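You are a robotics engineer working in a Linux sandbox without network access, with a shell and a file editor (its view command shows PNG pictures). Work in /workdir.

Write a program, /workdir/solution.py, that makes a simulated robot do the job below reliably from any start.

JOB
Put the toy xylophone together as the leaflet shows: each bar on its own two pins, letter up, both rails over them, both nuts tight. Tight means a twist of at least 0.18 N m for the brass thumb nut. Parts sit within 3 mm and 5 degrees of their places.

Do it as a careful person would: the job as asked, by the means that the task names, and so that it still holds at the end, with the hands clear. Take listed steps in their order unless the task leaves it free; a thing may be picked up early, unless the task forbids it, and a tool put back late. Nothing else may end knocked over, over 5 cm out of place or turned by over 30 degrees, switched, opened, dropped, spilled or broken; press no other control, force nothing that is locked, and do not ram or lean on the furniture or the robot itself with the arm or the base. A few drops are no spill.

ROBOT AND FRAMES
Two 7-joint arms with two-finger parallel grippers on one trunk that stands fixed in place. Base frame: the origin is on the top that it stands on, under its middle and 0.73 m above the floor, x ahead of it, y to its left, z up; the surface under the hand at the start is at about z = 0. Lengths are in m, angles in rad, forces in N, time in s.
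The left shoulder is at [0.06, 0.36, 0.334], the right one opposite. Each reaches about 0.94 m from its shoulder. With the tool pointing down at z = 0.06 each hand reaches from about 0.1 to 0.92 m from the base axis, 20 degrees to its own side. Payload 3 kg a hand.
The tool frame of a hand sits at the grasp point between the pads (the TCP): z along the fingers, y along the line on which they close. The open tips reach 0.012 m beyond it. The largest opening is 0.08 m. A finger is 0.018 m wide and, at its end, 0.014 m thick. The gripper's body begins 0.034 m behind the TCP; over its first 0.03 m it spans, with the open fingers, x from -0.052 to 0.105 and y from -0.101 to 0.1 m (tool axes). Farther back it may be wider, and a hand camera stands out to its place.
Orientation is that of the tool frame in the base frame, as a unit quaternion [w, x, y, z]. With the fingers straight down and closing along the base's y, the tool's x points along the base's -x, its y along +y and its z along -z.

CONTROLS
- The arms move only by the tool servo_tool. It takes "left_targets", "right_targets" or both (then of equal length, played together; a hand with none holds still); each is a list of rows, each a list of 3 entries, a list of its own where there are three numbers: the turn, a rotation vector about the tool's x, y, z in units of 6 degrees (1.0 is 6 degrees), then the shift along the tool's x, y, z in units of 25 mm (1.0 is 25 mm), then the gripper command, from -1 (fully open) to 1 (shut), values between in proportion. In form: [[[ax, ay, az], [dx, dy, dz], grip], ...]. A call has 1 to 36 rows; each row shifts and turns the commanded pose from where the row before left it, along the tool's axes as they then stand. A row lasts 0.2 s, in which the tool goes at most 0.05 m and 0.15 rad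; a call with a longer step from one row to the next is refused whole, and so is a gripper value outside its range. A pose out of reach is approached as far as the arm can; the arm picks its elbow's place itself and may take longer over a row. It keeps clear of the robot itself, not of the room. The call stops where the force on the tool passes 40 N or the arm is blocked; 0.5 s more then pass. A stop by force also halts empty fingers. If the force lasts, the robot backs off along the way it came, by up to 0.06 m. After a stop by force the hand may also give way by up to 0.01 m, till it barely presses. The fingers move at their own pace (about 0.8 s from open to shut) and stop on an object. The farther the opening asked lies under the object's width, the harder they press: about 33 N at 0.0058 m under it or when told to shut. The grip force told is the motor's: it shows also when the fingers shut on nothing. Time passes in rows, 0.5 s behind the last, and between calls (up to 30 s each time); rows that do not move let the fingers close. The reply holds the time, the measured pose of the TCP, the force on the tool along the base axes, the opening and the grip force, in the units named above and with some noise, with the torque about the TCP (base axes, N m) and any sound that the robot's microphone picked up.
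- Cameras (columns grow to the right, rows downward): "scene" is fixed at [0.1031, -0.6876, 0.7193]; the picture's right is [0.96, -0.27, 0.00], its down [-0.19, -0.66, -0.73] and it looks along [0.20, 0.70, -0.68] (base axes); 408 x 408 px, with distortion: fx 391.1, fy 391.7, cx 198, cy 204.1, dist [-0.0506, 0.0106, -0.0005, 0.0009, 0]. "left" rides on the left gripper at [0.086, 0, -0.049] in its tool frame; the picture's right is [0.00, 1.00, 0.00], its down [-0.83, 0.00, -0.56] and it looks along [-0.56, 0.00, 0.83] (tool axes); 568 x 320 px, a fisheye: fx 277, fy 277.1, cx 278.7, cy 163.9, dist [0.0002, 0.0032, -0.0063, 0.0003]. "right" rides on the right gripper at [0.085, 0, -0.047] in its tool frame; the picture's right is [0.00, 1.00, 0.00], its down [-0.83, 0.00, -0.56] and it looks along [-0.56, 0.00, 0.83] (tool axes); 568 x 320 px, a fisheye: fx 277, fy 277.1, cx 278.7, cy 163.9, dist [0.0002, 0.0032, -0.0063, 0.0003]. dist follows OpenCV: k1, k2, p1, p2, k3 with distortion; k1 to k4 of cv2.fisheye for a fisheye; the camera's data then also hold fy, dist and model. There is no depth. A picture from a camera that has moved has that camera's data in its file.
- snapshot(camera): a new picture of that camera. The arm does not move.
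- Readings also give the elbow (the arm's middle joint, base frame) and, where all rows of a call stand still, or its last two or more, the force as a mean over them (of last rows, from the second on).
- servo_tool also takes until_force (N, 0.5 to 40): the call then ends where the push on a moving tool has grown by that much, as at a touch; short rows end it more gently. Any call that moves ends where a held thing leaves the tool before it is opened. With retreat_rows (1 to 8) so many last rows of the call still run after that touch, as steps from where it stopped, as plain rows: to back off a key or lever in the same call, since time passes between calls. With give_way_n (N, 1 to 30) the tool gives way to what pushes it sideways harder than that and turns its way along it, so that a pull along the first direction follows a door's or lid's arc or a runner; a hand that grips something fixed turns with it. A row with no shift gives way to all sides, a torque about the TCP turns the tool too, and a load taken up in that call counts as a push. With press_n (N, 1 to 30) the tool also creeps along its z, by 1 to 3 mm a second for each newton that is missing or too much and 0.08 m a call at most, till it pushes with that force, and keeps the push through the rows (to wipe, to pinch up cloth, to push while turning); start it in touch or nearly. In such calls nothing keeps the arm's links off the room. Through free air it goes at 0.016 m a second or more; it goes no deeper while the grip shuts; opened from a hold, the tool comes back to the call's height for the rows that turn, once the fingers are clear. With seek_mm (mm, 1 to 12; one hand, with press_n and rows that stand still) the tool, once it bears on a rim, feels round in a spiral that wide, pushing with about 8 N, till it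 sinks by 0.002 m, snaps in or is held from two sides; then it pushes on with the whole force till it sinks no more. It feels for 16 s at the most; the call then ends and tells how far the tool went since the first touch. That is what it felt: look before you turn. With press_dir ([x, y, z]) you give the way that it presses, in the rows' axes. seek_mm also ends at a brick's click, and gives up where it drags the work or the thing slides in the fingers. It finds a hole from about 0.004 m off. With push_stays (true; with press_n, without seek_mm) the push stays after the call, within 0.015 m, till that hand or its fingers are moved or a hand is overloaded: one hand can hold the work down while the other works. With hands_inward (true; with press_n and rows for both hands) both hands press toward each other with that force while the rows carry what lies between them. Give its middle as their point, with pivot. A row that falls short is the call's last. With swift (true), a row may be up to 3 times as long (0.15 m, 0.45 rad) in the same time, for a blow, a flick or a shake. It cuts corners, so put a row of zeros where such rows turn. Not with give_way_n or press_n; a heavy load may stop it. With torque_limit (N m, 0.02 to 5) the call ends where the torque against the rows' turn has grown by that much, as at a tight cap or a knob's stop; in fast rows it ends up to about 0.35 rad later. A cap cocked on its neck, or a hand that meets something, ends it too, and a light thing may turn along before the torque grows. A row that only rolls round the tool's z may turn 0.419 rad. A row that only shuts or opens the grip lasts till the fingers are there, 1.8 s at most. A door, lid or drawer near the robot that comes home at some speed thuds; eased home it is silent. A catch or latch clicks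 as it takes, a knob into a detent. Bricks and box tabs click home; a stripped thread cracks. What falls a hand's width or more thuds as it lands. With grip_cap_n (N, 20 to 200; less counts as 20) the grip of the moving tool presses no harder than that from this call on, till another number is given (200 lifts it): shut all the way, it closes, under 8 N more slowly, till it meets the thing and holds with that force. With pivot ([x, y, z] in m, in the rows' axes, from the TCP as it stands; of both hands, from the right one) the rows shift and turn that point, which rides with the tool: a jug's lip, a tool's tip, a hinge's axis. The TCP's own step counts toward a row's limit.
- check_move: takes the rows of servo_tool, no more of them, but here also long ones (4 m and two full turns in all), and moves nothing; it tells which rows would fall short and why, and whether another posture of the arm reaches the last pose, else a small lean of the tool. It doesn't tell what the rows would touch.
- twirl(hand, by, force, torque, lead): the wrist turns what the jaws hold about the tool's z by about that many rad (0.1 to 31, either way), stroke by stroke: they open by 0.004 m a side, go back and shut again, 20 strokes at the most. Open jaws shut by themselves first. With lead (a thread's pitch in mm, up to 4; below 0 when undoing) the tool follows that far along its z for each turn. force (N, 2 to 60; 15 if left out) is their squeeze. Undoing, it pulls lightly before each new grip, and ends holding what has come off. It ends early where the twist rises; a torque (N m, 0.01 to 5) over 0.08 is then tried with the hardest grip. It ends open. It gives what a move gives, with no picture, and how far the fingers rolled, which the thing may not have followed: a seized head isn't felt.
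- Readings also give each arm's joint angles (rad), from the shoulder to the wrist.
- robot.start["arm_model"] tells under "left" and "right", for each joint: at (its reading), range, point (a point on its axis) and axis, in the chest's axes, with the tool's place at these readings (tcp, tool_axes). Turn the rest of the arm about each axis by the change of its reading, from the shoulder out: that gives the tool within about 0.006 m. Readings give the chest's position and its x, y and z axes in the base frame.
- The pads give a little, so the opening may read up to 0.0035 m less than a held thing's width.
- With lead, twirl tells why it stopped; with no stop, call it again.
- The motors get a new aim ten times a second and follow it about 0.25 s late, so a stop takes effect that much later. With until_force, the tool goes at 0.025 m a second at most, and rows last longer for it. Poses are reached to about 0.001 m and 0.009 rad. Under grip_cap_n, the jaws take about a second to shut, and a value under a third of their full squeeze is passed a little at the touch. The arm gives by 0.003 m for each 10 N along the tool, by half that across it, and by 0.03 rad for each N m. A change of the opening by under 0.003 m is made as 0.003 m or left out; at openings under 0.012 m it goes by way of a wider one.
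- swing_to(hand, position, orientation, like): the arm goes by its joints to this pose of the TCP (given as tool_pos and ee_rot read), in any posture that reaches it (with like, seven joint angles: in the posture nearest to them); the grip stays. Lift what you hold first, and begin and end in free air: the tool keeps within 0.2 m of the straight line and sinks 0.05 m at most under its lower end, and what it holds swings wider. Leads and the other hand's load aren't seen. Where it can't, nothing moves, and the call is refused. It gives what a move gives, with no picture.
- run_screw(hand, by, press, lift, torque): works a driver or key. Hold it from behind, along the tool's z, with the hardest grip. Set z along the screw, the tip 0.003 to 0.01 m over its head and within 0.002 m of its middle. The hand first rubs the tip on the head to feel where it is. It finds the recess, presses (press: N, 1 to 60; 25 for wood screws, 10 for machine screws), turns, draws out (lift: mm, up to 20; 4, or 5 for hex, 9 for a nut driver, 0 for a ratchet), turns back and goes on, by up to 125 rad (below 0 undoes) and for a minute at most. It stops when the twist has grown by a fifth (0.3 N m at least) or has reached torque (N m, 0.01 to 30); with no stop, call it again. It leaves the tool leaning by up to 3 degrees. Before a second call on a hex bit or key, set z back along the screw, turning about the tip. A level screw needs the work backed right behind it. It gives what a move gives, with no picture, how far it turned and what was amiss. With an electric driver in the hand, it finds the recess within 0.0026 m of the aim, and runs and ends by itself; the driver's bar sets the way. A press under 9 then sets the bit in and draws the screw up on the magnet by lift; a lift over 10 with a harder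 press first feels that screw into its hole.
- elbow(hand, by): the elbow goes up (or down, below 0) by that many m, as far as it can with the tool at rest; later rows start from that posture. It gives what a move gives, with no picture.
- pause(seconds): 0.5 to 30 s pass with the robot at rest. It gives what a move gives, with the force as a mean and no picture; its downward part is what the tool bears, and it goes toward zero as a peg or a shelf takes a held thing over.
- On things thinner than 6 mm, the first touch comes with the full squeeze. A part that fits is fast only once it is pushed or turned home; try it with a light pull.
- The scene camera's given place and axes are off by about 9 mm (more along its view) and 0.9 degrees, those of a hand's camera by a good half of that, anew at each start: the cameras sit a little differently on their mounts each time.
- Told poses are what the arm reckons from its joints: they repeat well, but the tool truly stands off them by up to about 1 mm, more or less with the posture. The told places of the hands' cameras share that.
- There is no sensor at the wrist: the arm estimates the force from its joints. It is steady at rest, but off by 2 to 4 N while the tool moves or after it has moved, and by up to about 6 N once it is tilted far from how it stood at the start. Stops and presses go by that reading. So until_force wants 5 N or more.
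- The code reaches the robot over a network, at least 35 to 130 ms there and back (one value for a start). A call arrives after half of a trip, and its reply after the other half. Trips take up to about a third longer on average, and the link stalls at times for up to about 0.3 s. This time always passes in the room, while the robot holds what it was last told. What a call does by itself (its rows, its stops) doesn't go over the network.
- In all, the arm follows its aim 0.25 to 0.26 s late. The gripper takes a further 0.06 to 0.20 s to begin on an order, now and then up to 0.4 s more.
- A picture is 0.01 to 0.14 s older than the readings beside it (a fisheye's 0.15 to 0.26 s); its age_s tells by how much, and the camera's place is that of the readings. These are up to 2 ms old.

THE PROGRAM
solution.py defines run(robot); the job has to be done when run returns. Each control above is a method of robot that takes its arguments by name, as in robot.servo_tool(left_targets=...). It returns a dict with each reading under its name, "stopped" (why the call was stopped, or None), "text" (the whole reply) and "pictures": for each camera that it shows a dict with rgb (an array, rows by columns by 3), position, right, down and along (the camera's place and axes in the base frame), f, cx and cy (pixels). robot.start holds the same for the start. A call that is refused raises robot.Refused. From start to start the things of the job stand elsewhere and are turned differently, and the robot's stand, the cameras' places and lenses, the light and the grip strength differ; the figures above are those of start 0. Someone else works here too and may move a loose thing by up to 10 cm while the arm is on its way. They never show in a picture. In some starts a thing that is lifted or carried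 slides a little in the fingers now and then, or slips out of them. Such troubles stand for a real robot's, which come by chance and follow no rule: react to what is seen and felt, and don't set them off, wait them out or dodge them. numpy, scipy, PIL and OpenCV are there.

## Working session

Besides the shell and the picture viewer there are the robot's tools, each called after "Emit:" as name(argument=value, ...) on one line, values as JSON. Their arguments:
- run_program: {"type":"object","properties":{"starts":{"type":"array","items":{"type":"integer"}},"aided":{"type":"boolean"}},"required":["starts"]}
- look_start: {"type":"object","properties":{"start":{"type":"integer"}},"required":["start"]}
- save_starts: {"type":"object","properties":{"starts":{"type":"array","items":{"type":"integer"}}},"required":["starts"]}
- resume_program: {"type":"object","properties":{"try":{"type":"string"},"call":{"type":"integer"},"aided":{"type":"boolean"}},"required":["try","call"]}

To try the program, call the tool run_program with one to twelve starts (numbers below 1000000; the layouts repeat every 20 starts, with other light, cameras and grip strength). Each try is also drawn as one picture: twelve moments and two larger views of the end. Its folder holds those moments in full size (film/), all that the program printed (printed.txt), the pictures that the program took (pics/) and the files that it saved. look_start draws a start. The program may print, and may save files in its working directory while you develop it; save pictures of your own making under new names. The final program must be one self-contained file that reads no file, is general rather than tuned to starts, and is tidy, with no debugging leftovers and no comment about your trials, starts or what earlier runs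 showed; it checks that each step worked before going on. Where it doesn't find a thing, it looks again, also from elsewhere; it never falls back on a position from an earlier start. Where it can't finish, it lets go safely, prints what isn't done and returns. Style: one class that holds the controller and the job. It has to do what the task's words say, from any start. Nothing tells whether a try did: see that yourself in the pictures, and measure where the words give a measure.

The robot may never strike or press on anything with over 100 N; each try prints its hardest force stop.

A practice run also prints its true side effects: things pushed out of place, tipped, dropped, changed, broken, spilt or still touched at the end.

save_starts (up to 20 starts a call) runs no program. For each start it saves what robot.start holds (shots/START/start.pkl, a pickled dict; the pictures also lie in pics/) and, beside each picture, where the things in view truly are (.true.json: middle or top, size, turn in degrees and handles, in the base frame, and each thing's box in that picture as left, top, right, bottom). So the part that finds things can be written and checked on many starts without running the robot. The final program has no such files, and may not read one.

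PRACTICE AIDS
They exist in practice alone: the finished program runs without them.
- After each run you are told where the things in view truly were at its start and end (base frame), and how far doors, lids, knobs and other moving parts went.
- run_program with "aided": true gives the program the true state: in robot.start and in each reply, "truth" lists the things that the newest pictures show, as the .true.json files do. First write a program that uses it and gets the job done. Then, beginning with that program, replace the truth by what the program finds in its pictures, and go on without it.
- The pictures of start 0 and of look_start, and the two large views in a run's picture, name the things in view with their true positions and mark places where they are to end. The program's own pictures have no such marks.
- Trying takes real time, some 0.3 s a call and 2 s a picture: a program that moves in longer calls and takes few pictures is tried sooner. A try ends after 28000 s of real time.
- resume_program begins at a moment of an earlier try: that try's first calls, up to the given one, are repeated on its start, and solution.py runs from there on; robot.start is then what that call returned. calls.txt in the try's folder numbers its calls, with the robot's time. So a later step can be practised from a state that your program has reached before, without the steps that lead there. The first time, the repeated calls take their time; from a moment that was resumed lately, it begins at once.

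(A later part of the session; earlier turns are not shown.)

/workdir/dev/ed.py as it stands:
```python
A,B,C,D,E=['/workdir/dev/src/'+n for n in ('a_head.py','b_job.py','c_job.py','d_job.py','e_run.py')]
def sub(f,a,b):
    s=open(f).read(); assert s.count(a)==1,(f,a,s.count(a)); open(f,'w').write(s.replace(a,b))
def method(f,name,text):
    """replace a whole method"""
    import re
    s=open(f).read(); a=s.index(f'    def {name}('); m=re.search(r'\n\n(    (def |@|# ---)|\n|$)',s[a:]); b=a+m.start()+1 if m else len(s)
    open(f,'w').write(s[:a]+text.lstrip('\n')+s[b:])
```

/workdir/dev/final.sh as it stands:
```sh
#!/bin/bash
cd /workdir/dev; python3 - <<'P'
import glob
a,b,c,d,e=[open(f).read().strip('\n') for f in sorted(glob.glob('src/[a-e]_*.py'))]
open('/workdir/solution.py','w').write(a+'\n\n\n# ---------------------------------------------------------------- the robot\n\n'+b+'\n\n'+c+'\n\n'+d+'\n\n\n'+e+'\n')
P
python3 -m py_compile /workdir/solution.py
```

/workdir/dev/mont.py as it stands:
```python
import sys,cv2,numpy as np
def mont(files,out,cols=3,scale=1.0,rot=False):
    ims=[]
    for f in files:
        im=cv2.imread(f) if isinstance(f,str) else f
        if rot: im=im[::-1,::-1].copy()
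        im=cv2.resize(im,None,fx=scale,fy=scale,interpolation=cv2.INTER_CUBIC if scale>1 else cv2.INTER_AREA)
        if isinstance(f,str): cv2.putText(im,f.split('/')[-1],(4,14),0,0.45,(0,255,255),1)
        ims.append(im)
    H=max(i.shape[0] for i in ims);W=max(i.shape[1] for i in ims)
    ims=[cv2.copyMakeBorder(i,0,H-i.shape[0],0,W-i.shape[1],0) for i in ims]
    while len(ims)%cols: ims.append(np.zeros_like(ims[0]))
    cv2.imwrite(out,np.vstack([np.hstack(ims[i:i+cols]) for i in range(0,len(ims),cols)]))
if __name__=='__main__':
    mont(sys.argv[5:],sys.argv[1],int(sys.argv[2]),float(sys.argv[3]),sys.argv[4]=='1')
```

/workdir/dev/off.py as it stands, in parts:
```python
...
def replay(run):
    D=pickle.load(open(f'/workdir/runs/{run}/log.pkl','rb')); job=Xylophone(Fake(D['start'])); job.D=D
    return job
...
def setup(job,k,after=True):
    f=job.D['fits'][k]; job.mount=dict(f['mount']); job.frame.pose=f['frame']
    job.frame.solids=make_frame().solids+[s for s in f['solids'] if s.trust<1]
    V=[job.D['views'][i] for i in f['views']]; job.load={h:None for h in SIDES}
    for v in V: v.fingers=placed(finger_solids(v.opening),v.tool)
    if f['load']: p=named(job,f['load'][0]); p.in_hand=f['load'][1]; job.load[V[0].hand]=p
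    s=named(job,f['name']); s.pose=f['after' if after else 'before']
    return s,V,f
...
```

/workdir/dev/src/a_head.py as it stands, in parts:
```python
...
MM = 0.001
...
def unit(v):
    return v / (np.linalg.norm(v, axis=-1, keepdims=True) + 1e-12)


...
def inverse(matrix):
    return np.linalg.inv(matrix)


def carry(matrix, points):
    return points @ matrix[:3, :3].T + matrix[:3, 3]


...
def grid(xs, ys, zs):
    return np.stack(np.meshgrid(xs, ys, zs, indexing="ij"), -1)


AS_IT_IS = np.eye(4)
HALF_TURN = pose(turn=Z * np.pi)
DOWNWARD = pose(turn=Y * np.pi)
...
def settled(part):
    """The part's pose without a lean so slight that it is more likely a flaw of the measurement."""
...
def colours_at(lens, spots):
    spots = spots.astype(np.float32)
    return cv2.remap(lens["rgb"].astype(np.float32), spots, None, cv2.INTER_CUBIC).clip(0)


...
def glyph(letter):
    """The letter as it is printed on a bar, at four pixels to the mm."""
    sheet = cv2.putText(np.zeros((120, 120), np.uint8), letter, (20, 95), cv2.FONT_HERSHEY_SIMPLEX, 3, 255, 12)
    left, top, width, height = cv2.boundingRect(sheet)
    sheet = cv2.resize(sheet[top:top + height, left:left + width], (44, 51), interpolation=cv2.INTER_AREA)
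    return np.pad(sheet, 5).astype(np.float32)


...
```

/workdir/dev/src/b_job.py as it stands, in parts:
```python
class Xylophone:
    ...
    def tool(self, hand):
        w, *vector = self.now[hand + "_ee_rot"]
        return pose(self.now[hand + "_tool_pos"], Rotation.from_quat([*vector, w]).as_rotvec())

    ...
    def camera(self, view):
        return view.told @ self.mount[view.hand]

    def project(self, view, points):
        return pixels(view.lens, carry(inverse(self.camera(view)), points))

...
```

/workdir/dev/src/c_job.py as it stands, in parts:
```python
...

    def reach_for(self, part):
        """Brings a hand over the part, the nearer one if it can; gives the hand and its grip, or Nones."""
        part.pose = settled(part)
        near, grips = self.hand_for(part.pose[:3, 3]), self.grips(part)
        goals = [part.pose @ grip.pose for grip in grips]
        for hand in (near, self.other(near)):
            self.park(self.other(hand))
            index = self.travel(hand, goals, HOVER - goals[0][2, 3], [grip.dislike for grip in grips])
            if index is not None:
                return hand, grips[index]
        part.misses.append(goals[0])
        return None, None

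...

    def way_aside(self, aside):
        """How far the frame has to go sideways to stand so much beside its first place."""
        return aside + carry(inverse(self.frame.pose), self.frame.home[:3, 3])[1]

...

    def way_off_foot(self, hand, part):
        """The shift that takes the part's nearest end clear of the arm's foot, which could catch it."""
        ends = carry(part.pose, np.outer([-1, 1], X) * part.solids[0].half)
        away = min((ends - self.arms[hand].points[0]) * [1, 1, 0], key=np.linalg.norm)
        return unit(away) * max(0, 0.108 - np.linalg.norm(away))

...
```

```bash
cd /workdir/dev; python3 - <<'P'
from ed import *
s=open(C).read()
a=s.index('    def way_aside('); b=s.index('    def way_off_foot(')
block=s[a:b]; s=s[:a]+s[b:]
k=s.index('    def reach_for('); s=s[:k]+block+s[k:]
open(C,'w').write(s)
P
cat > t34.py <<'P'
from off import *
import os
for run in sorted(glob.glob('/workdir/runs/03[346]_*')):
    run=os.path.basename(run); job=replay(run); out=[]
    for k,f in enumerate(job.D['fits']):
        v=job.D['views'][f['views'][0]]
        if 'bar' in f['name'] and len(f['views'])==1 and not f['load'] and f['reaches'][0]==16 and f['support']>0.5 and v.tool[2,3]<0.075 and f['after'][2,3]<0.03 and abs(f['after'][2,2])>0.7:
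            bar,V,_=setup(job,k); bar.pose=settled(bar)
            face, sign = grid(*[np.arange(10, -10, -0.25) * MM] * 2, 4.5 * MM)[:, :, 0], glyph(bar.letter); sc=[]
            for way in [bar.pose @ over @ turn for over in (AS_IT_IS, DOWNWARD) for turn in (AS_IT_IS, HALF_TURN)]:
                if unit(carry(inverse(way), job.camera(v)[:3, 3]))[2] > 0.3:
                    p = np.log(colours_at(v.lens, job.project(v, carry(way, face))).min(-1) + 8); sc.append(cv2.matchTemplate(p, sign, cv2.TM_CCOEFF_NORMED).max())
            out.append(f'{bar.letter}{max(sc):.2f}/{min(sc):.2f}')
    print(run,*out)
P
python3 t34.py
```

```text
033_start20 C0.87/0.65 D0.90/0.71 E0.76/0.44 F0.81/0.13 G0.84/0.66 A0.88/0.31 B0.89/0.80 C0.81/0.57
033_start21 C0.86/0.65 D0.81/0.66 E0.77/0.44 F0.81/0.29 G0.78/0.64 A0.82/0.28 B0.86/0.79 C0.82/0.68
033_start25 C0.91/0.68 D0.91/0.72 E0.86/0.49 F0.82/0.22 G0.83/0.66 A0.86/0.29 B0.88/0.77 C0.92/0.69
033_start26 C0.86/0.64 D0.88/0.71 E0.80/0.42 F0.80/0.18 G0.81/0.65 A0.82/0.30 B0.87/0.79 C0.90/0.66
033_start27 C0.90/0.67 D0.91/0.71 E0.81/0.46 F0.82/0.19 G0.83/0.67 A0.85/0.29 B0.89/0.79 C0.86/0.60
033_start28 C0.90/0.66 D0.91/0.71 E0.82/0.46 F0.82/0.15 G0.85/0.66 A0.88/0.31 B0.90/0.80 C0.89/0.65
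033_start32 C0.93/0.68 D0.81/0.66 E0.84/0.48 F0.82/0.31
033_start35 C0.93/0.67 D0.90/0.69 E0.85/0.49 F0.81/0.12 G0.82/0.66 A0.86/0.29 B0.89/0.79 C0.91/0.67
034_start21 C0.89/0.67 D0.88/0.71 E0.83/0.47 F0.80/0.23 G0.82/0.67 A0.86/0.32 B0.87/0.79 C0.89/0.64
034_start32 C0.93/0.69 D0.88/0.71 E0.86/0.50 F0.80/0.23 G0.75/0.59 A0.82/0.26 B0.87/0.78 C0.93/0.70
034_start52 C0.93/0.68 D0.88/0.71 E0.85/0.49 F0.79/0.12 G0.79/0.62 A0.86/0.31 B0.88/0.79 C0.92/0.69
036_start101 C0.90/0.68 D0.89/0.72 E0.85/0.48 F0.80/0.23 G0.82/0.66 A0.86/0.31 B0.88/0.80 C0.91/0.68
036_start41 C0.90/0.67 D0.89/0.71 E0.85/0.48 F0.82/0.18 G0.82/0.67 A0.82/0.31 B0.88/0.79 C0.91/0.66
```

```bash
cd /workdir/dev; ./final.sh; cp ../solution.py final_v9.py; rm -rf src_v9; cp -r src src_v9; grep -c "open(\|pickle\|truth" ../solution.py
```

```text
0
```

Emit:
run_program(starts=[41,110,111,112,113,114,115,116,117,118,119])

```text
start 41: the program ran to its end; ended at 1230 s after 829 calls; force stops 0; side effects: none; picture: runs/045_start41/film.png
truly, at the start (base frame, m): xylophone frame middle [0.264, 0.009, 0.035], turned -88.0 degrees; blue tone bar middle [0.242, 0.225, 0.021], turned -90.0 degrees; red tone bar middle [0.242, 0.275, 0.021], turned -90.0 degrees; pink tone bar middle [0.242, 0.325, 0.021], turned -90.0 degrees; yellow tone bar middle [0.242, 0.375, 0.021], turned -90.0 degrees; keeper rail middle [0.3, 0.425, 0.021], turned 0.0 degrees; green tone bar middle [0.229, -0.195, 0.021], turned -89.0 degrees; purple tone bar middle [0.23, -0.245, 0.021], turned -89.0 degrees; orange tone bar middle [0.231, -0.295, 0.021], turned -89.0 degrees; teal tone bar middle [0.232, -0.345, 0.021], turned -89.0 degrees; keeper rail middle [0.291, -0.393, 0.021], turned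 1.0 degrees; brass thumb nut middle [0.405, 0.32, 0.017], turned 151.0 degrees; brass thumb nut middle [0.348, -0.301, 0.017], turned 15.0 degrees; xylophone leaflet middle [0.573, -0.001, 0.133], turned -91.0 degrees; pale parts board middle [0.284, -0.294, 0.01], turned -89.0 degrees
truly, at the end (base frame, m): xylophone frame middle [0.267, 0.009, 0.035], turned -89.0 degrees; blue tone bar middle [0.269, -0.045, 0.036], turned -89.0 degrees; red tone bar middle [0.263, 0.128, 0.036], turned -89.0 degrees; pink tone bar middle [0.27, -0.111, 0.036], turned -89.0 degrees; yellow tone bar middle [0.266, 0.061, 0.036], turned -89.0 degrees; keeper rail middle [0.232, 0.007, 0.052], turned 95.0 degrees; green tone bar middle [0.267, 0.029, 0.036], turned -89.0 degrees; purple tone bar middle [0.269, -0.078, 0.036], turned -89.0 degrees; orange tone bar middle [0.265, 0.095, 0.036], turned -89.0 degrees; teal tone bar middle [0.267, -0.013, 0.036], turned -89.0 degrees; keeper rail middle [0.301, 0.009, 0.052], turned -92.0 degrees; brass thumb nut middle [0.232, 0.008, 0.066], turned 38.0 degrees; brass thumb nut middle [0.302, 0.01, 0.066], turned 133.0 degrees; buggy wing middle [0.4, 0.6, 0.043], turned -90.0 degrees; buggy aerial middle [0.4, 0.655, 0.058], turned -90.0 degrees; dark parts board middle [0.295, 0.325, 0.01], turned -90.0 degrees
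The xylophone is put together.

start 110: the program ran to its end; ended at 1189 s after 774 calls; force stops 0; side effects: none; picture: runs/045_start110/film.png
truly, at the start (base frame, m): xylophone frame middle [0.357, 0.009, 0.035], turned -91.0 degrees; blue tone bar middle [0.292, 0.225, 0.021], turned -90.0 degrees; red tone bar middle [0.292, 0.275, 0.021], turned -90.0 degrees; pink tone bar middle [0.292, 0.325, 0.021], turned -90.0 degrees; yellow tone bar middle [0.292, 0.375, 0.021], turned -90.0 degrees; keeper rail middle [0.35, 0.425, 0.021], turned 0.0 degrees; green tone bar middle [0.293, -0.198, 0.021], turned -94.0 degrees; purple tone bar middle [0.289, -0.247, 0.021], turned -94.0 degrees; orange tone bar middle [0.285, -0.297, 0.021], turned -94.0 degrees; teal tone bar middle [0.281, -0.347, 0.021], turned -94.0 degrees; keeper rail middle [0.335, -0.401, 0.021], turned -4.0 degrees; brass thumb nut middle [0.483, 0.383, 0.017], turned -84.0 degrees; brass thumb nut middle [0.433, -0.221, 0.017], turned 62.0 degrees; xylophone leaflet middle [0.624, 0.021, 0.133], turned -89.0 degrees; pale parts board middle [0.338, -0.301, 0.01], turned -94.0 degrees; dark parts board middle [0.345, 0.325, 0.01], turned -90.0 degrees
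truly, at the end (base frame, m): xylophone frame middle [0.355, 0.011, 0.035], turned -92.0 degrees; blue tone bar middle [0.353, -0.042, 0.036], turned -92.0 degrees; red tone bar middle [0.36, 0.131, 0.036], turned -92.0 degrees; pink tone bar middle [0.351, -0.109, 0.036], turned -92.0 degrees; yellow tone bar middle [0.358, 0.065, 0.036], turned -92.0 degrees; keeper rail middle [0.321, 0.012, 0.052], turned -89.0 degrees; green tone bar middle [0.357, 0.031, 0.036], turned -92.0 degrees; purple tone bar middle [0.352, -0.075, 0.036], turned -92.0 degrees; orange tone bar middle [0.359, 0.098, 0.036], turned -92.0 degrees; teal tone bar middle [0.355, -0.009, 0.036], turned -92.0 degrees; keeper rail middle [0.39, 0.011, 0.052], turned -96.0 degrees; brass thumb nut middle [0.32, 0.013, 0.066], turned -136.0 degrees; brass thumb nut middle [0.39, 0.01, 0.066], turned -172.0 degrees; buggy wing middle [0.45, 0.6, 0.043], turned -90.0 degrees; dark parts board middle [0.345, 0.325, 0.01], turned -90.0 degrees; pale parts board middle [0.338, -0.301, 0.01], turned -94.0 degrees
The xylophone is put together.

start 111: the program ran to its end; ended at 1082 s after 757 calls; force stops 0; side effects: none; picture: runs/045_start111/film.png
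truly, at the start (base frame, m): xylophone frame middle [0.224, -0.041, 0.035], turned 180.0 degrees; blue tone bar middle [0.293, 0.225, 0.021], turned -90.0 degrees; red tone bar middle [0.293, 0.275, 0.021], turned -90.0 degrees; pink tone bar middle [0.293, 0.325, 0.021], turned -90.0 degrees; yellow tone bar middle [0.293, 0.375, 0.021], turned -90.0 degrees; keeper rail middle [0.35, 0.425, 0.021], turned 0.0 degrees; green tone bar middle [0.287, -0.19, 0.021], turned -93.0 degrees; purple tone bar middle [0.285, -0.239, 0.021], turned -93.0 degrees; orange tone bar middle [0.282, -0.289, 0.021], turned -93.0 degrees; teal tone bar middle [0.279, -0.339, 0.021], turned -93.0 degrees; keeper rail middle [0.334, -0.392, 0.021], turned -3.0 degrees; brass thumb nut middle [0.468, 0.261, 0.017], turned -152.0 degrees; brass thumb nut middle [0.423, -0.195, 0.017], turned 121.0 degrees; xylophone leaflet middle [0.608, 0.008, 0.133], turned -91.0 degrees; pale parts board middle [0.334, -0.292, 0.01], turned -93.0 degrees; window sash middle [0.852, -0.043, 0.685], turned to 0.0 degrees (shut 0.0, open 80.0)
truly, at the end (base frame, m): xylophone frame middle [0.225, -0.04, 0.035], turned 180.0 degrees; blue tone bar middle [0.172, -0.039, 0.036], turned 179.0 degrees; red tone bar middle [0.345, -0.041, 0.036], turned 179.0 degrees; pink tone bar middle [0.105, -0.038, 0.036], turned 179.0 degrees; yellow tone bar middle [0.278, -0.04, 0.036], turned 179.0 degrees; keeper rail middle [0.226, -0.005, 0.052], turned 3.0 degrees; green tone bar middle [0.245, -0.04, 0.036], turned 180.0 degrees; purple tone bar middle [0.138, -0.039, 0.036], turned 180.0 degrees; orange tone bar middle [0.312, -0.04, 0.036], turned 179.0 degrees; teal tone bar middle [0.205, -0.039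, 0.036], turned 179.0 degrees; keeper rail middle [0.225, -0.074, 0.052], turned 176.0 degrees; brass thumb nut middle [0.225, -0.005, 0.066], turned 126.0 degrees; brass thumb nut middle [0.225, -0.075, 0.066], turned 37.0 degrees; buggy wing middle [0.45, 0.6, 0.043], turned -90.0 degrees; dark parts board middle [0.345, 0.325, 0.01], turned -90.0 degrees; buggy aerial middle [0.45, 0.655, 0.058], turned -90.0 degrees
truly, parts that move: window sash turns from 0 (shut) to 80 (open) degrees: 0 at the start, 0 to 0 on the way, 0 at the end
The xylophone is put together.

start 112: the program ran to its end; ended at 57 s after 38 calls; force stops 0; side effects: none; picture: runs/045_start112/film.png
truly, at the start (base frame, m): xylophone frame middle [0.26, -0.039, 0.035], turned -89.0 degrees; blue tone bar middle [0.242, 0.16, 0.021], turned -90.0 degrees; red tone bar middle [0.242, 0.21, 0.021], turned -90.0 degrees; pink tone bar middle [0.242, 0.26, 0.021], turned -90.0 degrees; yellow tone bar middle [0.242, 0.31, 0.021], turned -90.0 degrees; keeper rail middle [0.299, 0.36, 0.021], turned 0.0 degrees; green tone bar middle [0.234, -0.248, 0.021], turned -93.0 degrees; purple tone bar middle [0.231, -0.298, 0.021], turned -93.0 degrees; orange tone bar middle [0.228, -0.348, 0.021], turned -93.0 degrees; teal tone bar middle [0.225, -0.397, 0.021], turned -93.0 degrees; keeper rail middle [0.279, -0.451, 0.021], turned -3.0 degrees; brass thumb nut middle [0.431, 0.303, 0.017], turned 146.0 degrees; brass thumb nut middle [0.373, -0.25, 0.017], turned -151.0 degrees; xylophone leaflet middle [0.556, -0.038, 0.133], turned -89.0 degrees; pale parts board middle [0.28, -0.351, 0.01], turned -93.0 degrees; window handle middle [0.729, 0.057, 0.644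], turned to 0.0 degrees (shut 0.0, open 90.0)
truly, at the end (base frame, m): xylophone frame middle [0.26, -0.039, 0.035], turned -89.0 degrees; blue tone bar middle [0.242, 0.16, 0.021], turned -90.0 degrees; red tone bar middle [0.242, 0.21, 0.021], turned -90.0 degrees; pink tone bar middle [0.242, 0.26, 0.021], turned -90.0 degrees; yellow tone bar middle [0.242, 0.31, 0.021], turned -90.0 degrees; keeper rail middle [0.299, 0.36, 0.021], turned 0.0 degrees; green tone bar middle [0.234, -0.248, 0.021], turned -93.0 degrees; purple tone bar middle [0.231, -0.298, 0.021], turned -93.0 degrees; orange tone bar middle [0.228, -0.348, 0.021], turned -93.0 degrees; teal tone bar middle [0.225, -0.397, 0.021], turned -93.0 degrees; keeper rail middle [0.279, -0.451, 0.021], turned -3.0 degrees; brass thumb nut middle [0.431, 0.303, 0.017], turned 146.0 degrees; brass thumb nut middle [0.373, -0.25, 0.017], turned -151.0 degrees; buggy wing middle [0.4, 0.55, 0.043], turned -90.0 degrees; pale parts board middle [0.28, -0.351, 0.01], turned -93.0 degrees; silver thumb nut middle [0.4, 0.66, 0.024], turned -90.0 degrees
truly, parts that move: window handle turns from 0 (shut) to 90 (open) degrees: 0 at the start, 0 to 0 on the way, 0 at the end
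Stopped: the left camera's pictures don't agree with the frame. Not done: red bar, orange bar, yellow bar, green bar, teal bar, blue bar, purple bar, pink bar, keeper rail, keeper rail, thumb nut, thumb nut.

start 113: the program ran to its end; ended at 1089 s after 738 calls; force stops 1, the hardest at 40 N; side effects: none; picture: runs/045_start113/film.png
truly, at the start (base frame, m): xylophone frame middle [0.353, 0.013, 0.035], turned -81.0 degrees; blue tone bar middle [0.292, 0.225, 0.021], turned -90.0 degrees; red tone bar middle [0.292, 0.275, 0.021], turned -90.0 degrees; pink tone bar middle [0.292, 0.325, 0.021], turned -90.0 degrees; yellow tone bar middle [0.292, 0.375, 0.021], turned -90.0 degrees; keeper rail middle [0.35, 0.425, 0.021], turned 0.0 degrees; green tone bar middle [0.287, -0.199, 0.021], turned -92.0 degrees; purple tone bar middle [0.285, -0.249, 0.021], turned -92.0 degrees; orange tone bar middle [0.283, -0.299, 0.021], turned -92.0 degrees; teal tone bar middle [0.281, -0.349, 0.021], turned -92.0 degrees; keeper rail middle [0.337, -0.401, 0.021], turned -2.0 degrees; brass thumb nut middle [0.458, 0.322, 0.017], turned -9.0 degrees; brass thumb nut middle [0.499, -0.228, 0.009], turned 56.0 degrees; xylophone leaflet middle [0.61, 0.034, 0.133], turned -91.0 degrees; pale parts board middle [0.335, -0.301, 0.01], turned -92.0 degrees; dark parts board middle [0.345, 0.325, 0.01], turned -90.0 degrees
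truly, at the end (base frame, m): xylophone frame middle [0.353, 0.014, 0.035], turned -81.0 degrees; blue tone bar middle [0.361, -0.039, 0.036], turned -81.0 degrees; red tone bar middle [0.333, 0.132, 0.036], turned -81.0 degrees; pink tone bar middle [0.372, -0.103, 0.036], turned -81.0 degrees; yellow tone bar middle [0.345, 0.067, 0.036], turned -81.0 degrees; keeper rail middle [0.318, 0.009, 0.052], turned -77.0 degrees; green tone bar middle [0.35, 0.035, 0.036], turned -81.0 degrees; purple tone bar middle [0.366, -0.071, 0.036], turned -80.0 degrees; orange tone bar middle [0.34, 0.1, 0.036], turned -81.0 degrees; teal tone bar middle [0.357, -0.006, 0.036], turned -81.0 degrees; keeper rail middle [0.387, 0.021, 0.052], turned -84.0 degrees; brass thumb nut middle [0.319, 0.009, 0.066], turned -113.0 degrees; brass thumb nut middle [0.387, 0.02, 0.066], turned 72.0 degrees; buggy wing middle [0.45, 0.6, 0.043], turned -90.0 degrees; dark parts board middle [0.345, 0.325, 0.01], turned -90.0 degrees; pale parts board middle [0.335, -0.301, 0.01], turned -92.0 degrees
The xylophone is put together.

start 114: the program ran to its end; ended at 1072 s after 769 calls; force stops 0; side effects: none; picture: runs/045_start114/film.png
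truly, at the start (base frame, m): xylophone frame middle [0.32, -0.016, 0.035], turned 97.0 degrees; blue tone bar middle [0.292, 0.225, 0.021], turned -90.0 degrees; red tone bar middle [0.292, 0.275, 0.021], turned -90.0 degrees; pink tone bar middle [0.292, 0.325, 0.021], turned -90.0 degrees; yellow tone bar middle [0.292, 0.375, 0.021], turned -90.0 degrees; keeper rail middle [0.35, 0.425, 0.021], turned 0.0 degrees; green tone bar middle [0.295, -0.224, 0.021], turned -90.0 degrees; purple tone bar middle [0.295, -0.274, 0.021], turned -90.0 degrees; orange tone bar middle [0.295, -0.324, 0.021], turned -90.0 degrees; teal tone bar middle [0.295, -0.374, 0.021], turned -90.0 degrees; keeper rail middle [0.353, -0.424, 0.021], turned 0.0 degrees; brass thumb nut middle [0.4, 0.238, 0.017], turned -138.0 degrees; brass thumb nut middle [0.442, -0.342, 0.017], turned -177.0 degrees; xylophone leaflet middle [0.62, 0.006, 0.133], turned -90.0 degrees; pale parts board middle [0.347, -0.324, 0.01], turned -90.0 degrees; dark parts board middle [0.345, 0.325, 0.01], turned -90.0 degrees
truly, at the end (base frame, m): xylophone frame middle [0.32, -0.015, 0.035], turned 96.0 degrees; blue tone bar middle [0.315, 0.038, 0.036], turned 96.0 degrees; red tone bar middle [0.332, -0.134, 0.036], turned 95.0 degrees; pink tone bar middle [0.309, 0.104, 0.036], turned 96.0 degrees; yellow tone bar middle [0.325, -0.069, 0.036], turned 95.0 degrees; keeper rail middle [0.355, -0.011, 0.052], turned -81.0 degrees; green tone bar middle [0.322, -0.035, 0.036], turned 95.0 degrees; purple tone bar middle [0.312, 0.071, 0.036], turned 96.0 degrees; orange tone bar middle [0.329, -0.101, 0.036], turned 95.0 degrees; teal tone bar middle [0.319, 0.006, 0.036], turned 95.0 degrees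; keeper rail middle [0.286, -0.018, 0.052], turned 92.0 degrees; brass thumb nut middle [0.355, -0.012, 0.066], turned 180.0 degrees; brass thumb nut middle [0.286, -0.018, 0.066], turned -107.0 degrees; buggy wing middle [0.45, 0.6, 0.043], turned -90.0 degrees; dark parts board middle [0.345, 0.325, 0.01], turned -90.0 degrees; pale parts board middle [0.347, -0.324, 0.01], turned -90.0 degrees
The xylophone is put together.

start 115: the program ran to its end; ended at 1302 s after 847 calls; force stops 0; side effects: none; picture: runs/045_start115/film.png
truly, at the start (base frame, m): xylophone frame middle [0.325, 0.026, 0.035], turned 8.0 degrees; blue tone bar middle [0.292, 0.225, 0.021], turned -90.0 degrees; red tone bar middle [0.292, 0.275, 0.021], turned -90.0 degrees; pink tone bar middle [0.292, 0.325, 0.021], turned -90.0 degrees; yellow tone bar middle [0.292, 0.375, 0.021], turned -90.0 degrees; keeper rail middle [0.35, 0.425, 0.021], turned 0.0 degrees; green tone bar middle [0.282, -0.204, 0.021], turned -89.0 degrees; purple tone bar middle [0.283, -0.254, 0.021], turned -89.0 degrees; orange tone bar middle [0.284, -0.304, 0.021], turned -89.0 degrees; teal tone bar middle [0.284, -0.354, 0.021], turned -89.0 degrees; keeper rail middle [0.343, -0.403, 0.021], turned 1.0 degrees; brass thumb nut middle [0.474, 0.183, 0.013], turned -4.0 degrees; brass thumb nut middle [0.405, -0.188, 0.017], turned -100.0 degrees; xylophone leaflet middle [0.611, 0.034, 0.133], turned -89.0 degrees; pale parts board middle [0.336, -0.303, 0.01], turned -89.0 degrees
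truly, at the end (base frame, m): xylophone frame middle [0.325, 0.027, 0.035], turned 9.0 degrees; blue tone bar middle [0.378, 0.035, 0.036], turned 9.0 degrees; red tone bar middle [0.207, 0.008, 0.036], turned 9.0 degrees; pink tone bar middle [0.443, 0.045, 0.036], turned 9.0 degrees; yellow tone bar middle [0.272, 0.018, 0.036], turned 8.0 degrees; keeper rail middle [0.331, -0.008, 0.052], turned 12.0 degrees; green tone bar middle [0.305, 0.024, 0.036], turned 8.0 degrees; purple tone bar middle [0.411, 0.04, 0.036], turned 9.0 degrees; orange tone bar middle [0.24, 0.013, 0.036], turned 9.0 degrees; teal tone bar middle [0.346, 0.03, 0.036], turned 9.0 degrees; keeper rail middle [0.319, 0.061, 0.052], turned -175.0 degrees; brass thumb nut middle [0.33, -0.008, 0.066], turned -145.0 degrees; brass thumb nut middle [0.32, 0.061, 0.066], turned -111.0 degrees; buggy wing middle [0.45, 0.6, 0.043], turned -90.0 degrees; dark parts board middle [0.345, 0.325, 0.01], turned -90.0 degrees; pale parts board middle [0.336, -0.303, 0.01], turned -89.0 degrees
The xylophone is put together.

start 116: the program ran to its end; ended at 1950 s after 1273 calls; force stops 1, the hardest at 40 N; side effects: none; picture: runs/045_start116/film.png
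truly, at the start (base frame, m): xylophone frame middle [0.295, 0.009, 0.035], turned -170.0 degrees; blue tone bar middle [0.292, 0.225, 0.021], turned -90.0 degrees; red tone bar middle [0.292, 0.275, 0.021], turned -90.0 degrees; pink tone bar middle [0.292, 0.325, 0.021], turned -90.0 degrees; yellow tone bar middle [0.292, 0.375, 0.021], turned -90.0 degrees; keeper rail middle [0.35, 0.425, 0.021], turned 0.0 degrees; green tone bar middle [0.287, -0.226, 0.021], turned -90.0 degrees; purple tone bar middle [0.287, -0.276, 0.021], turned -90.0 degrees; orange tone bar middle [0.287, -0.326, 0.021], turned -90.0 degrees; teal tone bar middle [0.286, -0.376, 0.021], turned -90.0 degrees; keeper rail middle [0.344, -0.427, 0.021], turned 0.0 degrees; brass thumb nut middle [0.483, 0.279, 0.017], turned 41.0 degrees; brass thumb nut middle [0.432, -0.254, 0.017], turned 108.0 degrees; xylophone leaflet middle [0.62, -0.006, 0.133], turned -90.0 degrees; pale parts board middle [0.339, -0.327, 0.01], turned -90.0 degrees; window sash middle [0.852, -0.042, 0.685], turned to 0.0 degrees (shut 0.0, open 80.0)
truly, at the end (base frame, m): xylophone frame middle [0.3, -0.01, 0.035], turned -169.0 degrees; blue tone bar middle [0.248, -0.02, 0.036], turned -169.0 degrees; red tone bar middle [0.418, 0.014, 0.036], turned -169.0 degrees; pink tone bar middle [0.183, -0.033, 0.036], turned -169.0 degrees; yellow tone bar middle [0.353, 0.001, 0.036], turned -169.0 degrees; keeper rail middle [0.293, 0.024, 0.052], turned -165.0 degrees; green tone bar middle [0.32, -0.005, 0.036], turned -169.0 degrees; purple tone bar middle [0.215, -0.027, 0.036], turned -168.0 degrees; orange tone bar middle [0.386, 0.007, 0.036], turned -169.0 degrees; teal tone bar middle [0.28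, -0.013, 0.036], turned -169.0 degrees; keeper rail middle [0.307, -0.043, 0.052], turned -172.0 degrees; brass thumb nut middle [0.293, 0.024, 0.066], turned -28.0 degrees; brass thumb nut middle [0.307, -0.044, 0.066], turned 159.0 degrees; buggy wing middle [0.45, 0.6, 0.043], turned -90.0 degrees; dark parts board middle [0.345, 0.325, 0.01], turned -90.0 degrees; pale parts board middle [0.339, -0.327, 0.01], turned -90.0 degrees
truly, parts that move: window sash turns from 0 (shut) to 80 (open) degrees: 0 at the start, 0 to 0 on the way, 0 at the end
The xylophone is put together.

start 117: the program ran to its end; ended at 1077 s after 769 calls; force stops 0; side effects: none; picture: runs/045_start117/film.png
truly, at the start (base frame, m): xylophone frame middle [0.372, 0.009, 0.035], turned 75.0 degrees; blue tone bar middle [0.292, 0.225, 0.021], turned -90.0 degrees; red tone bar middle [0.292, 0.275, 0.021], turned -90.0 degrees; pink tone bar middle [0.292, 0.325, 0.021], turned -90.0 degrees; yellow tone bar middle [0.292, 0.375, 0.021], turned -90.0 degrees; keeper rail middle [0.35, 0.425, 0.021], turned 0.0 degrees; green tone bar middle [0.293, -0.205, 0.021], turned -90.0 degrees; purple tone bar middle [0.293, -0.255, 0.021], turned -90.0 degrees; orange tone bar middle [0.293, -0.305, 0.021], turned -90.0 degrees; teal tone bar middle [0.293, -0.355, 0.021], turned -90.0 degrees; keeper rail middle [0.35, -0.405, 0.021], turned 0.0 degrees; brass thumb nut middle [0.48, 0.356, 0.017], turned -101.0 degrees; brass thumb nut middle [0.473, -0.301, 0.017], turned 100.0 degrees; xylophone leaflet middle [0.621, -0.012, 0.133], turned -88.0 degrees; pale parts board middle [0.345, -0.305, 0.01], turned -90.0 degrees; dark parts board middle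 [0.345, 0.325, 0.01], turned -90.0 degrees
truly, at the end (base frame, m): xylophone frame middle [0.373, 0.008, 0.035], turned 75.0 degrees; blue tone bar middle [0.388, 0.06, 0.036], turned 75.0 degrees; red tone bar middle [0.341, -0.108, 0.036], turned 75.0 degrees; pink tone bar middle [0.405, 0.122, 0.036], turned 75.0 degrees; yellow tone bar middle [0.36, -0.044, 0.036], turned 75.0 degrees; keeper rail middle [0.407, -0.002, 0.052], turned -102.0 degrees; green tone bar middle [0.368, -0.012, 0.036], turned 74.0 degrees; purple tone bar middle [0.396, 0.091, 0.036], turned 75.0 degrees; orange tone bar middle [0.351, -0.076, 0.036], turned 74.0 degrees; teal tone bar middle [0.378, 0.027, 0.036], turned 75.0 degrees; keeper rail middle [0.34, 0.017, 0.052], turned 71.0 degrees; brass thumb nut middle [0.34, 0.017, 0.066], turned -152.0 degrees; brass thumb nut middle [0.407, -0.001, 0.066], turned 96.0 degrees; buggy wing middle [0.45, 0.6, 0.043], turned -90.0 degrees; dark parts board middle [0.345, 0.325, 0.01], turned -90.0 degrees; pale parts board middle [0.345, -0.305, 0.01], turned -90.0 degrees
The xylophone is put together.

start 118: the program ran to its end; ended at 1298 s after 852 calls; force stops 0; side effects: none; picture: runs/045_start118/film.png
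truly, at the start (base frame, m): xylophone frame middle [0.289, 0.011, 0.035], turned -78.0 degrees; blue tone bar middle [0.292, 0.225, 0.021], turned -90.0 degrees; red tone bar middle [0.292, 0.275, 0.021], turned -90.0 degrees; pink tone bar middle [0.292, 0.325, 0.021], turned -90.0 degrees; yellow tone bar middle [0.292, 0.375, 0.021], turned -90.0 degrees; keeper rail middle [0.35, 0.425, 0.021], turned 0.0 degrees; green tone bar middle [0.289, -0.217, 0.021], turned -89.0 degrees; purple tone bar middle [0.289, -0.267, 0.021], turned -89.0 degrees; orange tone bar middle [0.29, -0.317, 0.021], turned -89.0 degrees; teal tone bar middle [0.291, -0.367, 0.021], turned -89.0 degrees; keeper rail middle [0.349, -0.416, 0.021], turned 1.0 degrees; brass thumb nut middle [0.47, 0.211, 0.017], turned 90.0 degrees; brass thumb nut middle [0.435, -0.34, 0.017], turned -166.0 degrees; xylophone leaflet middle [0.618, -0.025, 0.133], turned -92.0 degrees; pale parts board middle [0.343, -0.316, 0.01], turned -89.0 degrees; dark parts board middle [0.345, 0.325, 0.01], turned -90.0 degrees
truly, at the end (base frame, m): xylophone frame middle [0.289, 0.012, 0.035], turned -78.0 degrees; blue tone bar middle [0.301, -0.041, 0.036], turned -78.0 degrees; red tone bar middle [0.263, 0.129, 0.036], turned -78.0 degrees; pink tone bar middle [0.314, -0.105, 0.036], turned -78.0 degrees; yellow tone bar middle [0.278, 0.064, 0.036], turned -78.0 degrees; keeper rail middle [0.255, 0.005, 0.052], turned -74.0 degrees; green tone bar middle [0.285, 0.032, 0.036], turned -77.0 degrees; purple tone bar middle [0.307, -0.073, 0.036], turned -78.0 degrees; orange tone bar middle [0.27, 0.097, 0.036], turned -78.0 degrees; teal tone bar middle [0.294, -0.008, 0.036], turned -78.0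 degrees; keeper rail middle [0.322, 0.02, 0.052], turned 99.0 degrees; brass thumb nut middle [0.255, 0.005, 0.066], turned -143.0 degrees; brass thumb nut middle [0.323, 0.02, 0.066], turned -145.0 degrees; buggy wing middle [0.45, 0.6, 0.043], turned -90.0 degrees; dark parts board middle [0.345, 0.325, 0.01], turned -90.0 degrees; pale parts board middle [0.343, -0.316, 0.01], turned -89.0 degrees
The xylophone is put together.

start 119: the program ran to its end; ended at 1087 s after 753 calls; force stops 0; side effects: none; picture: runs/045_start119/film.png
truly, at the start (base frame, m): xylophone frame middle [0.283, 0.006, 0.035], turned -88.0 degrees; blue tone bar middle [0.292, 0.225, 0.021], turned -90.0 degrees; red tone bar middle [0.292, 0.275, 0.021], turned -90.0 degrees; pink tone bar middle [0.292, 0.325, 0.021], turned -90.0 degrees; yellow tone bar middle [0.292, 0.375, 0.021], turned -90.0 degrees; keeper rail middle [0.35, 0.425, 0.021], turned 0.0 degrees; green tone bar middle [0.275, -0.208, 0.021], turned -89.0 degrees; purple tone bar middle [0.276, -0.258, 0.021], turned -89.0 degrees; orange tone bar middle [0.277, -0.308, 0.021], turned -89.0 degrees; teal tone bar middle [0.278, -0.358, 0.021], turned -89.0 degrees; keeper rail middle [0.337, -0.407, 0.021], turned 1.0 degrees; brass thumb nut middle [0.419, 0.359, 0.017], turned -17.0 degrees; brass thumb nut middle [0.458, -0.214, 0.017], turned -36.0 degrees; xylophone leaflet middle [0.617, -0.013, 0.133], turned -88.0 degrees; pale parts board middle [0.33, -0.307, 0.01], turned -89.0 degrees; dark parts board middle [0.345, 0.325, 0.01], turned -90.0 degrees
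truly, at the end (base frame, m): xylophone frame middle [0.283, 0.005, 0.035], turned -88.0 degrees; blue tone bar middle [0.284, -0.049, 0.036], turned -88.0 degrees; red tone bar middle [0.28, 0.124, 0.036], turned -88.0 degrees; pink tone bar middle [0.286, -0.115, 0.036], turned -88.0 degrees; yellow tone bar middle [0.281, 0.058, 0.036], turned -88.0 degrees; keeper rail middle [0.248, 0.003, 0.052], turned -85.0 degrees; green tone bar middle [0.283, 0.026, 0.036], turned -88.0 degrees; purple tone bar middle [0.286, -0.082, 0.036], turned -89.0 degrees; orange tone bar middle [0.281, 0.092, 0.036], turned -88.0 degrees; teal tone bar middle [0.283, -0.016, 0.036], turned -88.0 degrees; keeper rail middle [0.317, 0.006, 0.052], turned -91.0 degrees; brass thumb nut middle [0.248, 0.004, 0.066], turned -129.0 degrees; brass thumb nut middle [0.317, 0.006, 0.066], turned -25.0 degrees; buggy wing middle [0.45, 0.6, 0.043], turned -90.0 degrees; dark parts board middle [0.345, 0.325, 0.01], turned -90.0 degrees; buggy aerial middle [0.45, 0.655, 0.058], turned -90.0 degrees
The xylophone is put together.
```

```bash
cd /workdir/dev; cat ../runs/045_start112/calls.txt | tr '\n' ';'; ls ../runs/045_start112/pics; cat t32.py; python3 t32.py 045_start112 0 60
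```

```text
1 1.1 s swing_to;2 2.7 s swing_to;3 3.8 s pause;4 3.9 s snapshot;5 7.8 s swing_to;6 9.0 s swing_to;7 10.1 s pause;8 10.2 s snapshot;9 13.8 s swing_to;10 14.9 s pause;11 15.0 s snapshot;12 18.6 s swing_to;13 19.7 s pause;14 19.8 s snapshot;15 21.6 s servo_tool;16 22.7 s swing_to;17 23.8 s pause;18 23.9 s snapshot;19 27.5 s swing_to;20 28.6 s pause;21 28.7 s snapshot;22 32.3 s swing_to;23 33.4 s pause;24 33.5 s snapshot;25 37.5 s swing_to;26 39.3 s swing_to;27 41.7 s swing_to;28 42.8 s pause;29 42.9 s snapshot;30 46.3 s swing_to;31 47.4 s pause;32 47.5 s snapshot;33 51.0 s swing_to;34 52.1 s pause;35 52.2 s snapshot;36 54.3 s servo_tool;37 55.5 s servo_tool;38 57.5 s swing_to;000_left.json
000_left.png
000_right.json
000_right.png
000_scene.json
000_scene.png
004_left.json
004_left.png
009_left.json
009_left.png
013_left.json
013_left.png
017_left.json
017_left.png
021_left.json
021_left.png
025_left.json
025_left.png
029_left.json
029_left.png
035_right.json
035_right.png
039_right.json
039_right.png
043_right.json
043_right.png
import cv2,glob,sys
from mont import mont
run,a,b=sys.argv[1],float(sys.argv[2]),float(sys.argv[3]); step=int(sys.argv[4]) if len(sys.argv)>4 else 1
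f=sorted((p for p in glob.glob(f'/workdir/runs/{run}/pics/*.png') if not p.split('/')[-1].startswith('000')),key=lambda p:int(p.split('/')[-1].split('_')[0]))
T=[float(l.split()[1]) for l in open(f'/workdir/runs/{run}/calls.txt') if 'snapshot' in l]
print(len(f),len(T))
ims=[]
for i,(p,t) in enumerate(zip(f,T)):
    if a<=t<=b and i%step==0:
        im=cv2.resize(cv2.imread(p),None,fx=0.6,fy=0.6,interpolation=cv2.INTER_AREA); cv2.putText(im,f'{t:.0f} '+p.split('/')[-1][:-4],(5,16),0,0.5,(0,255,255),1); ims.append(im)
mont(ims[:40],'/tmp/a.png',5,1)
10 10
```

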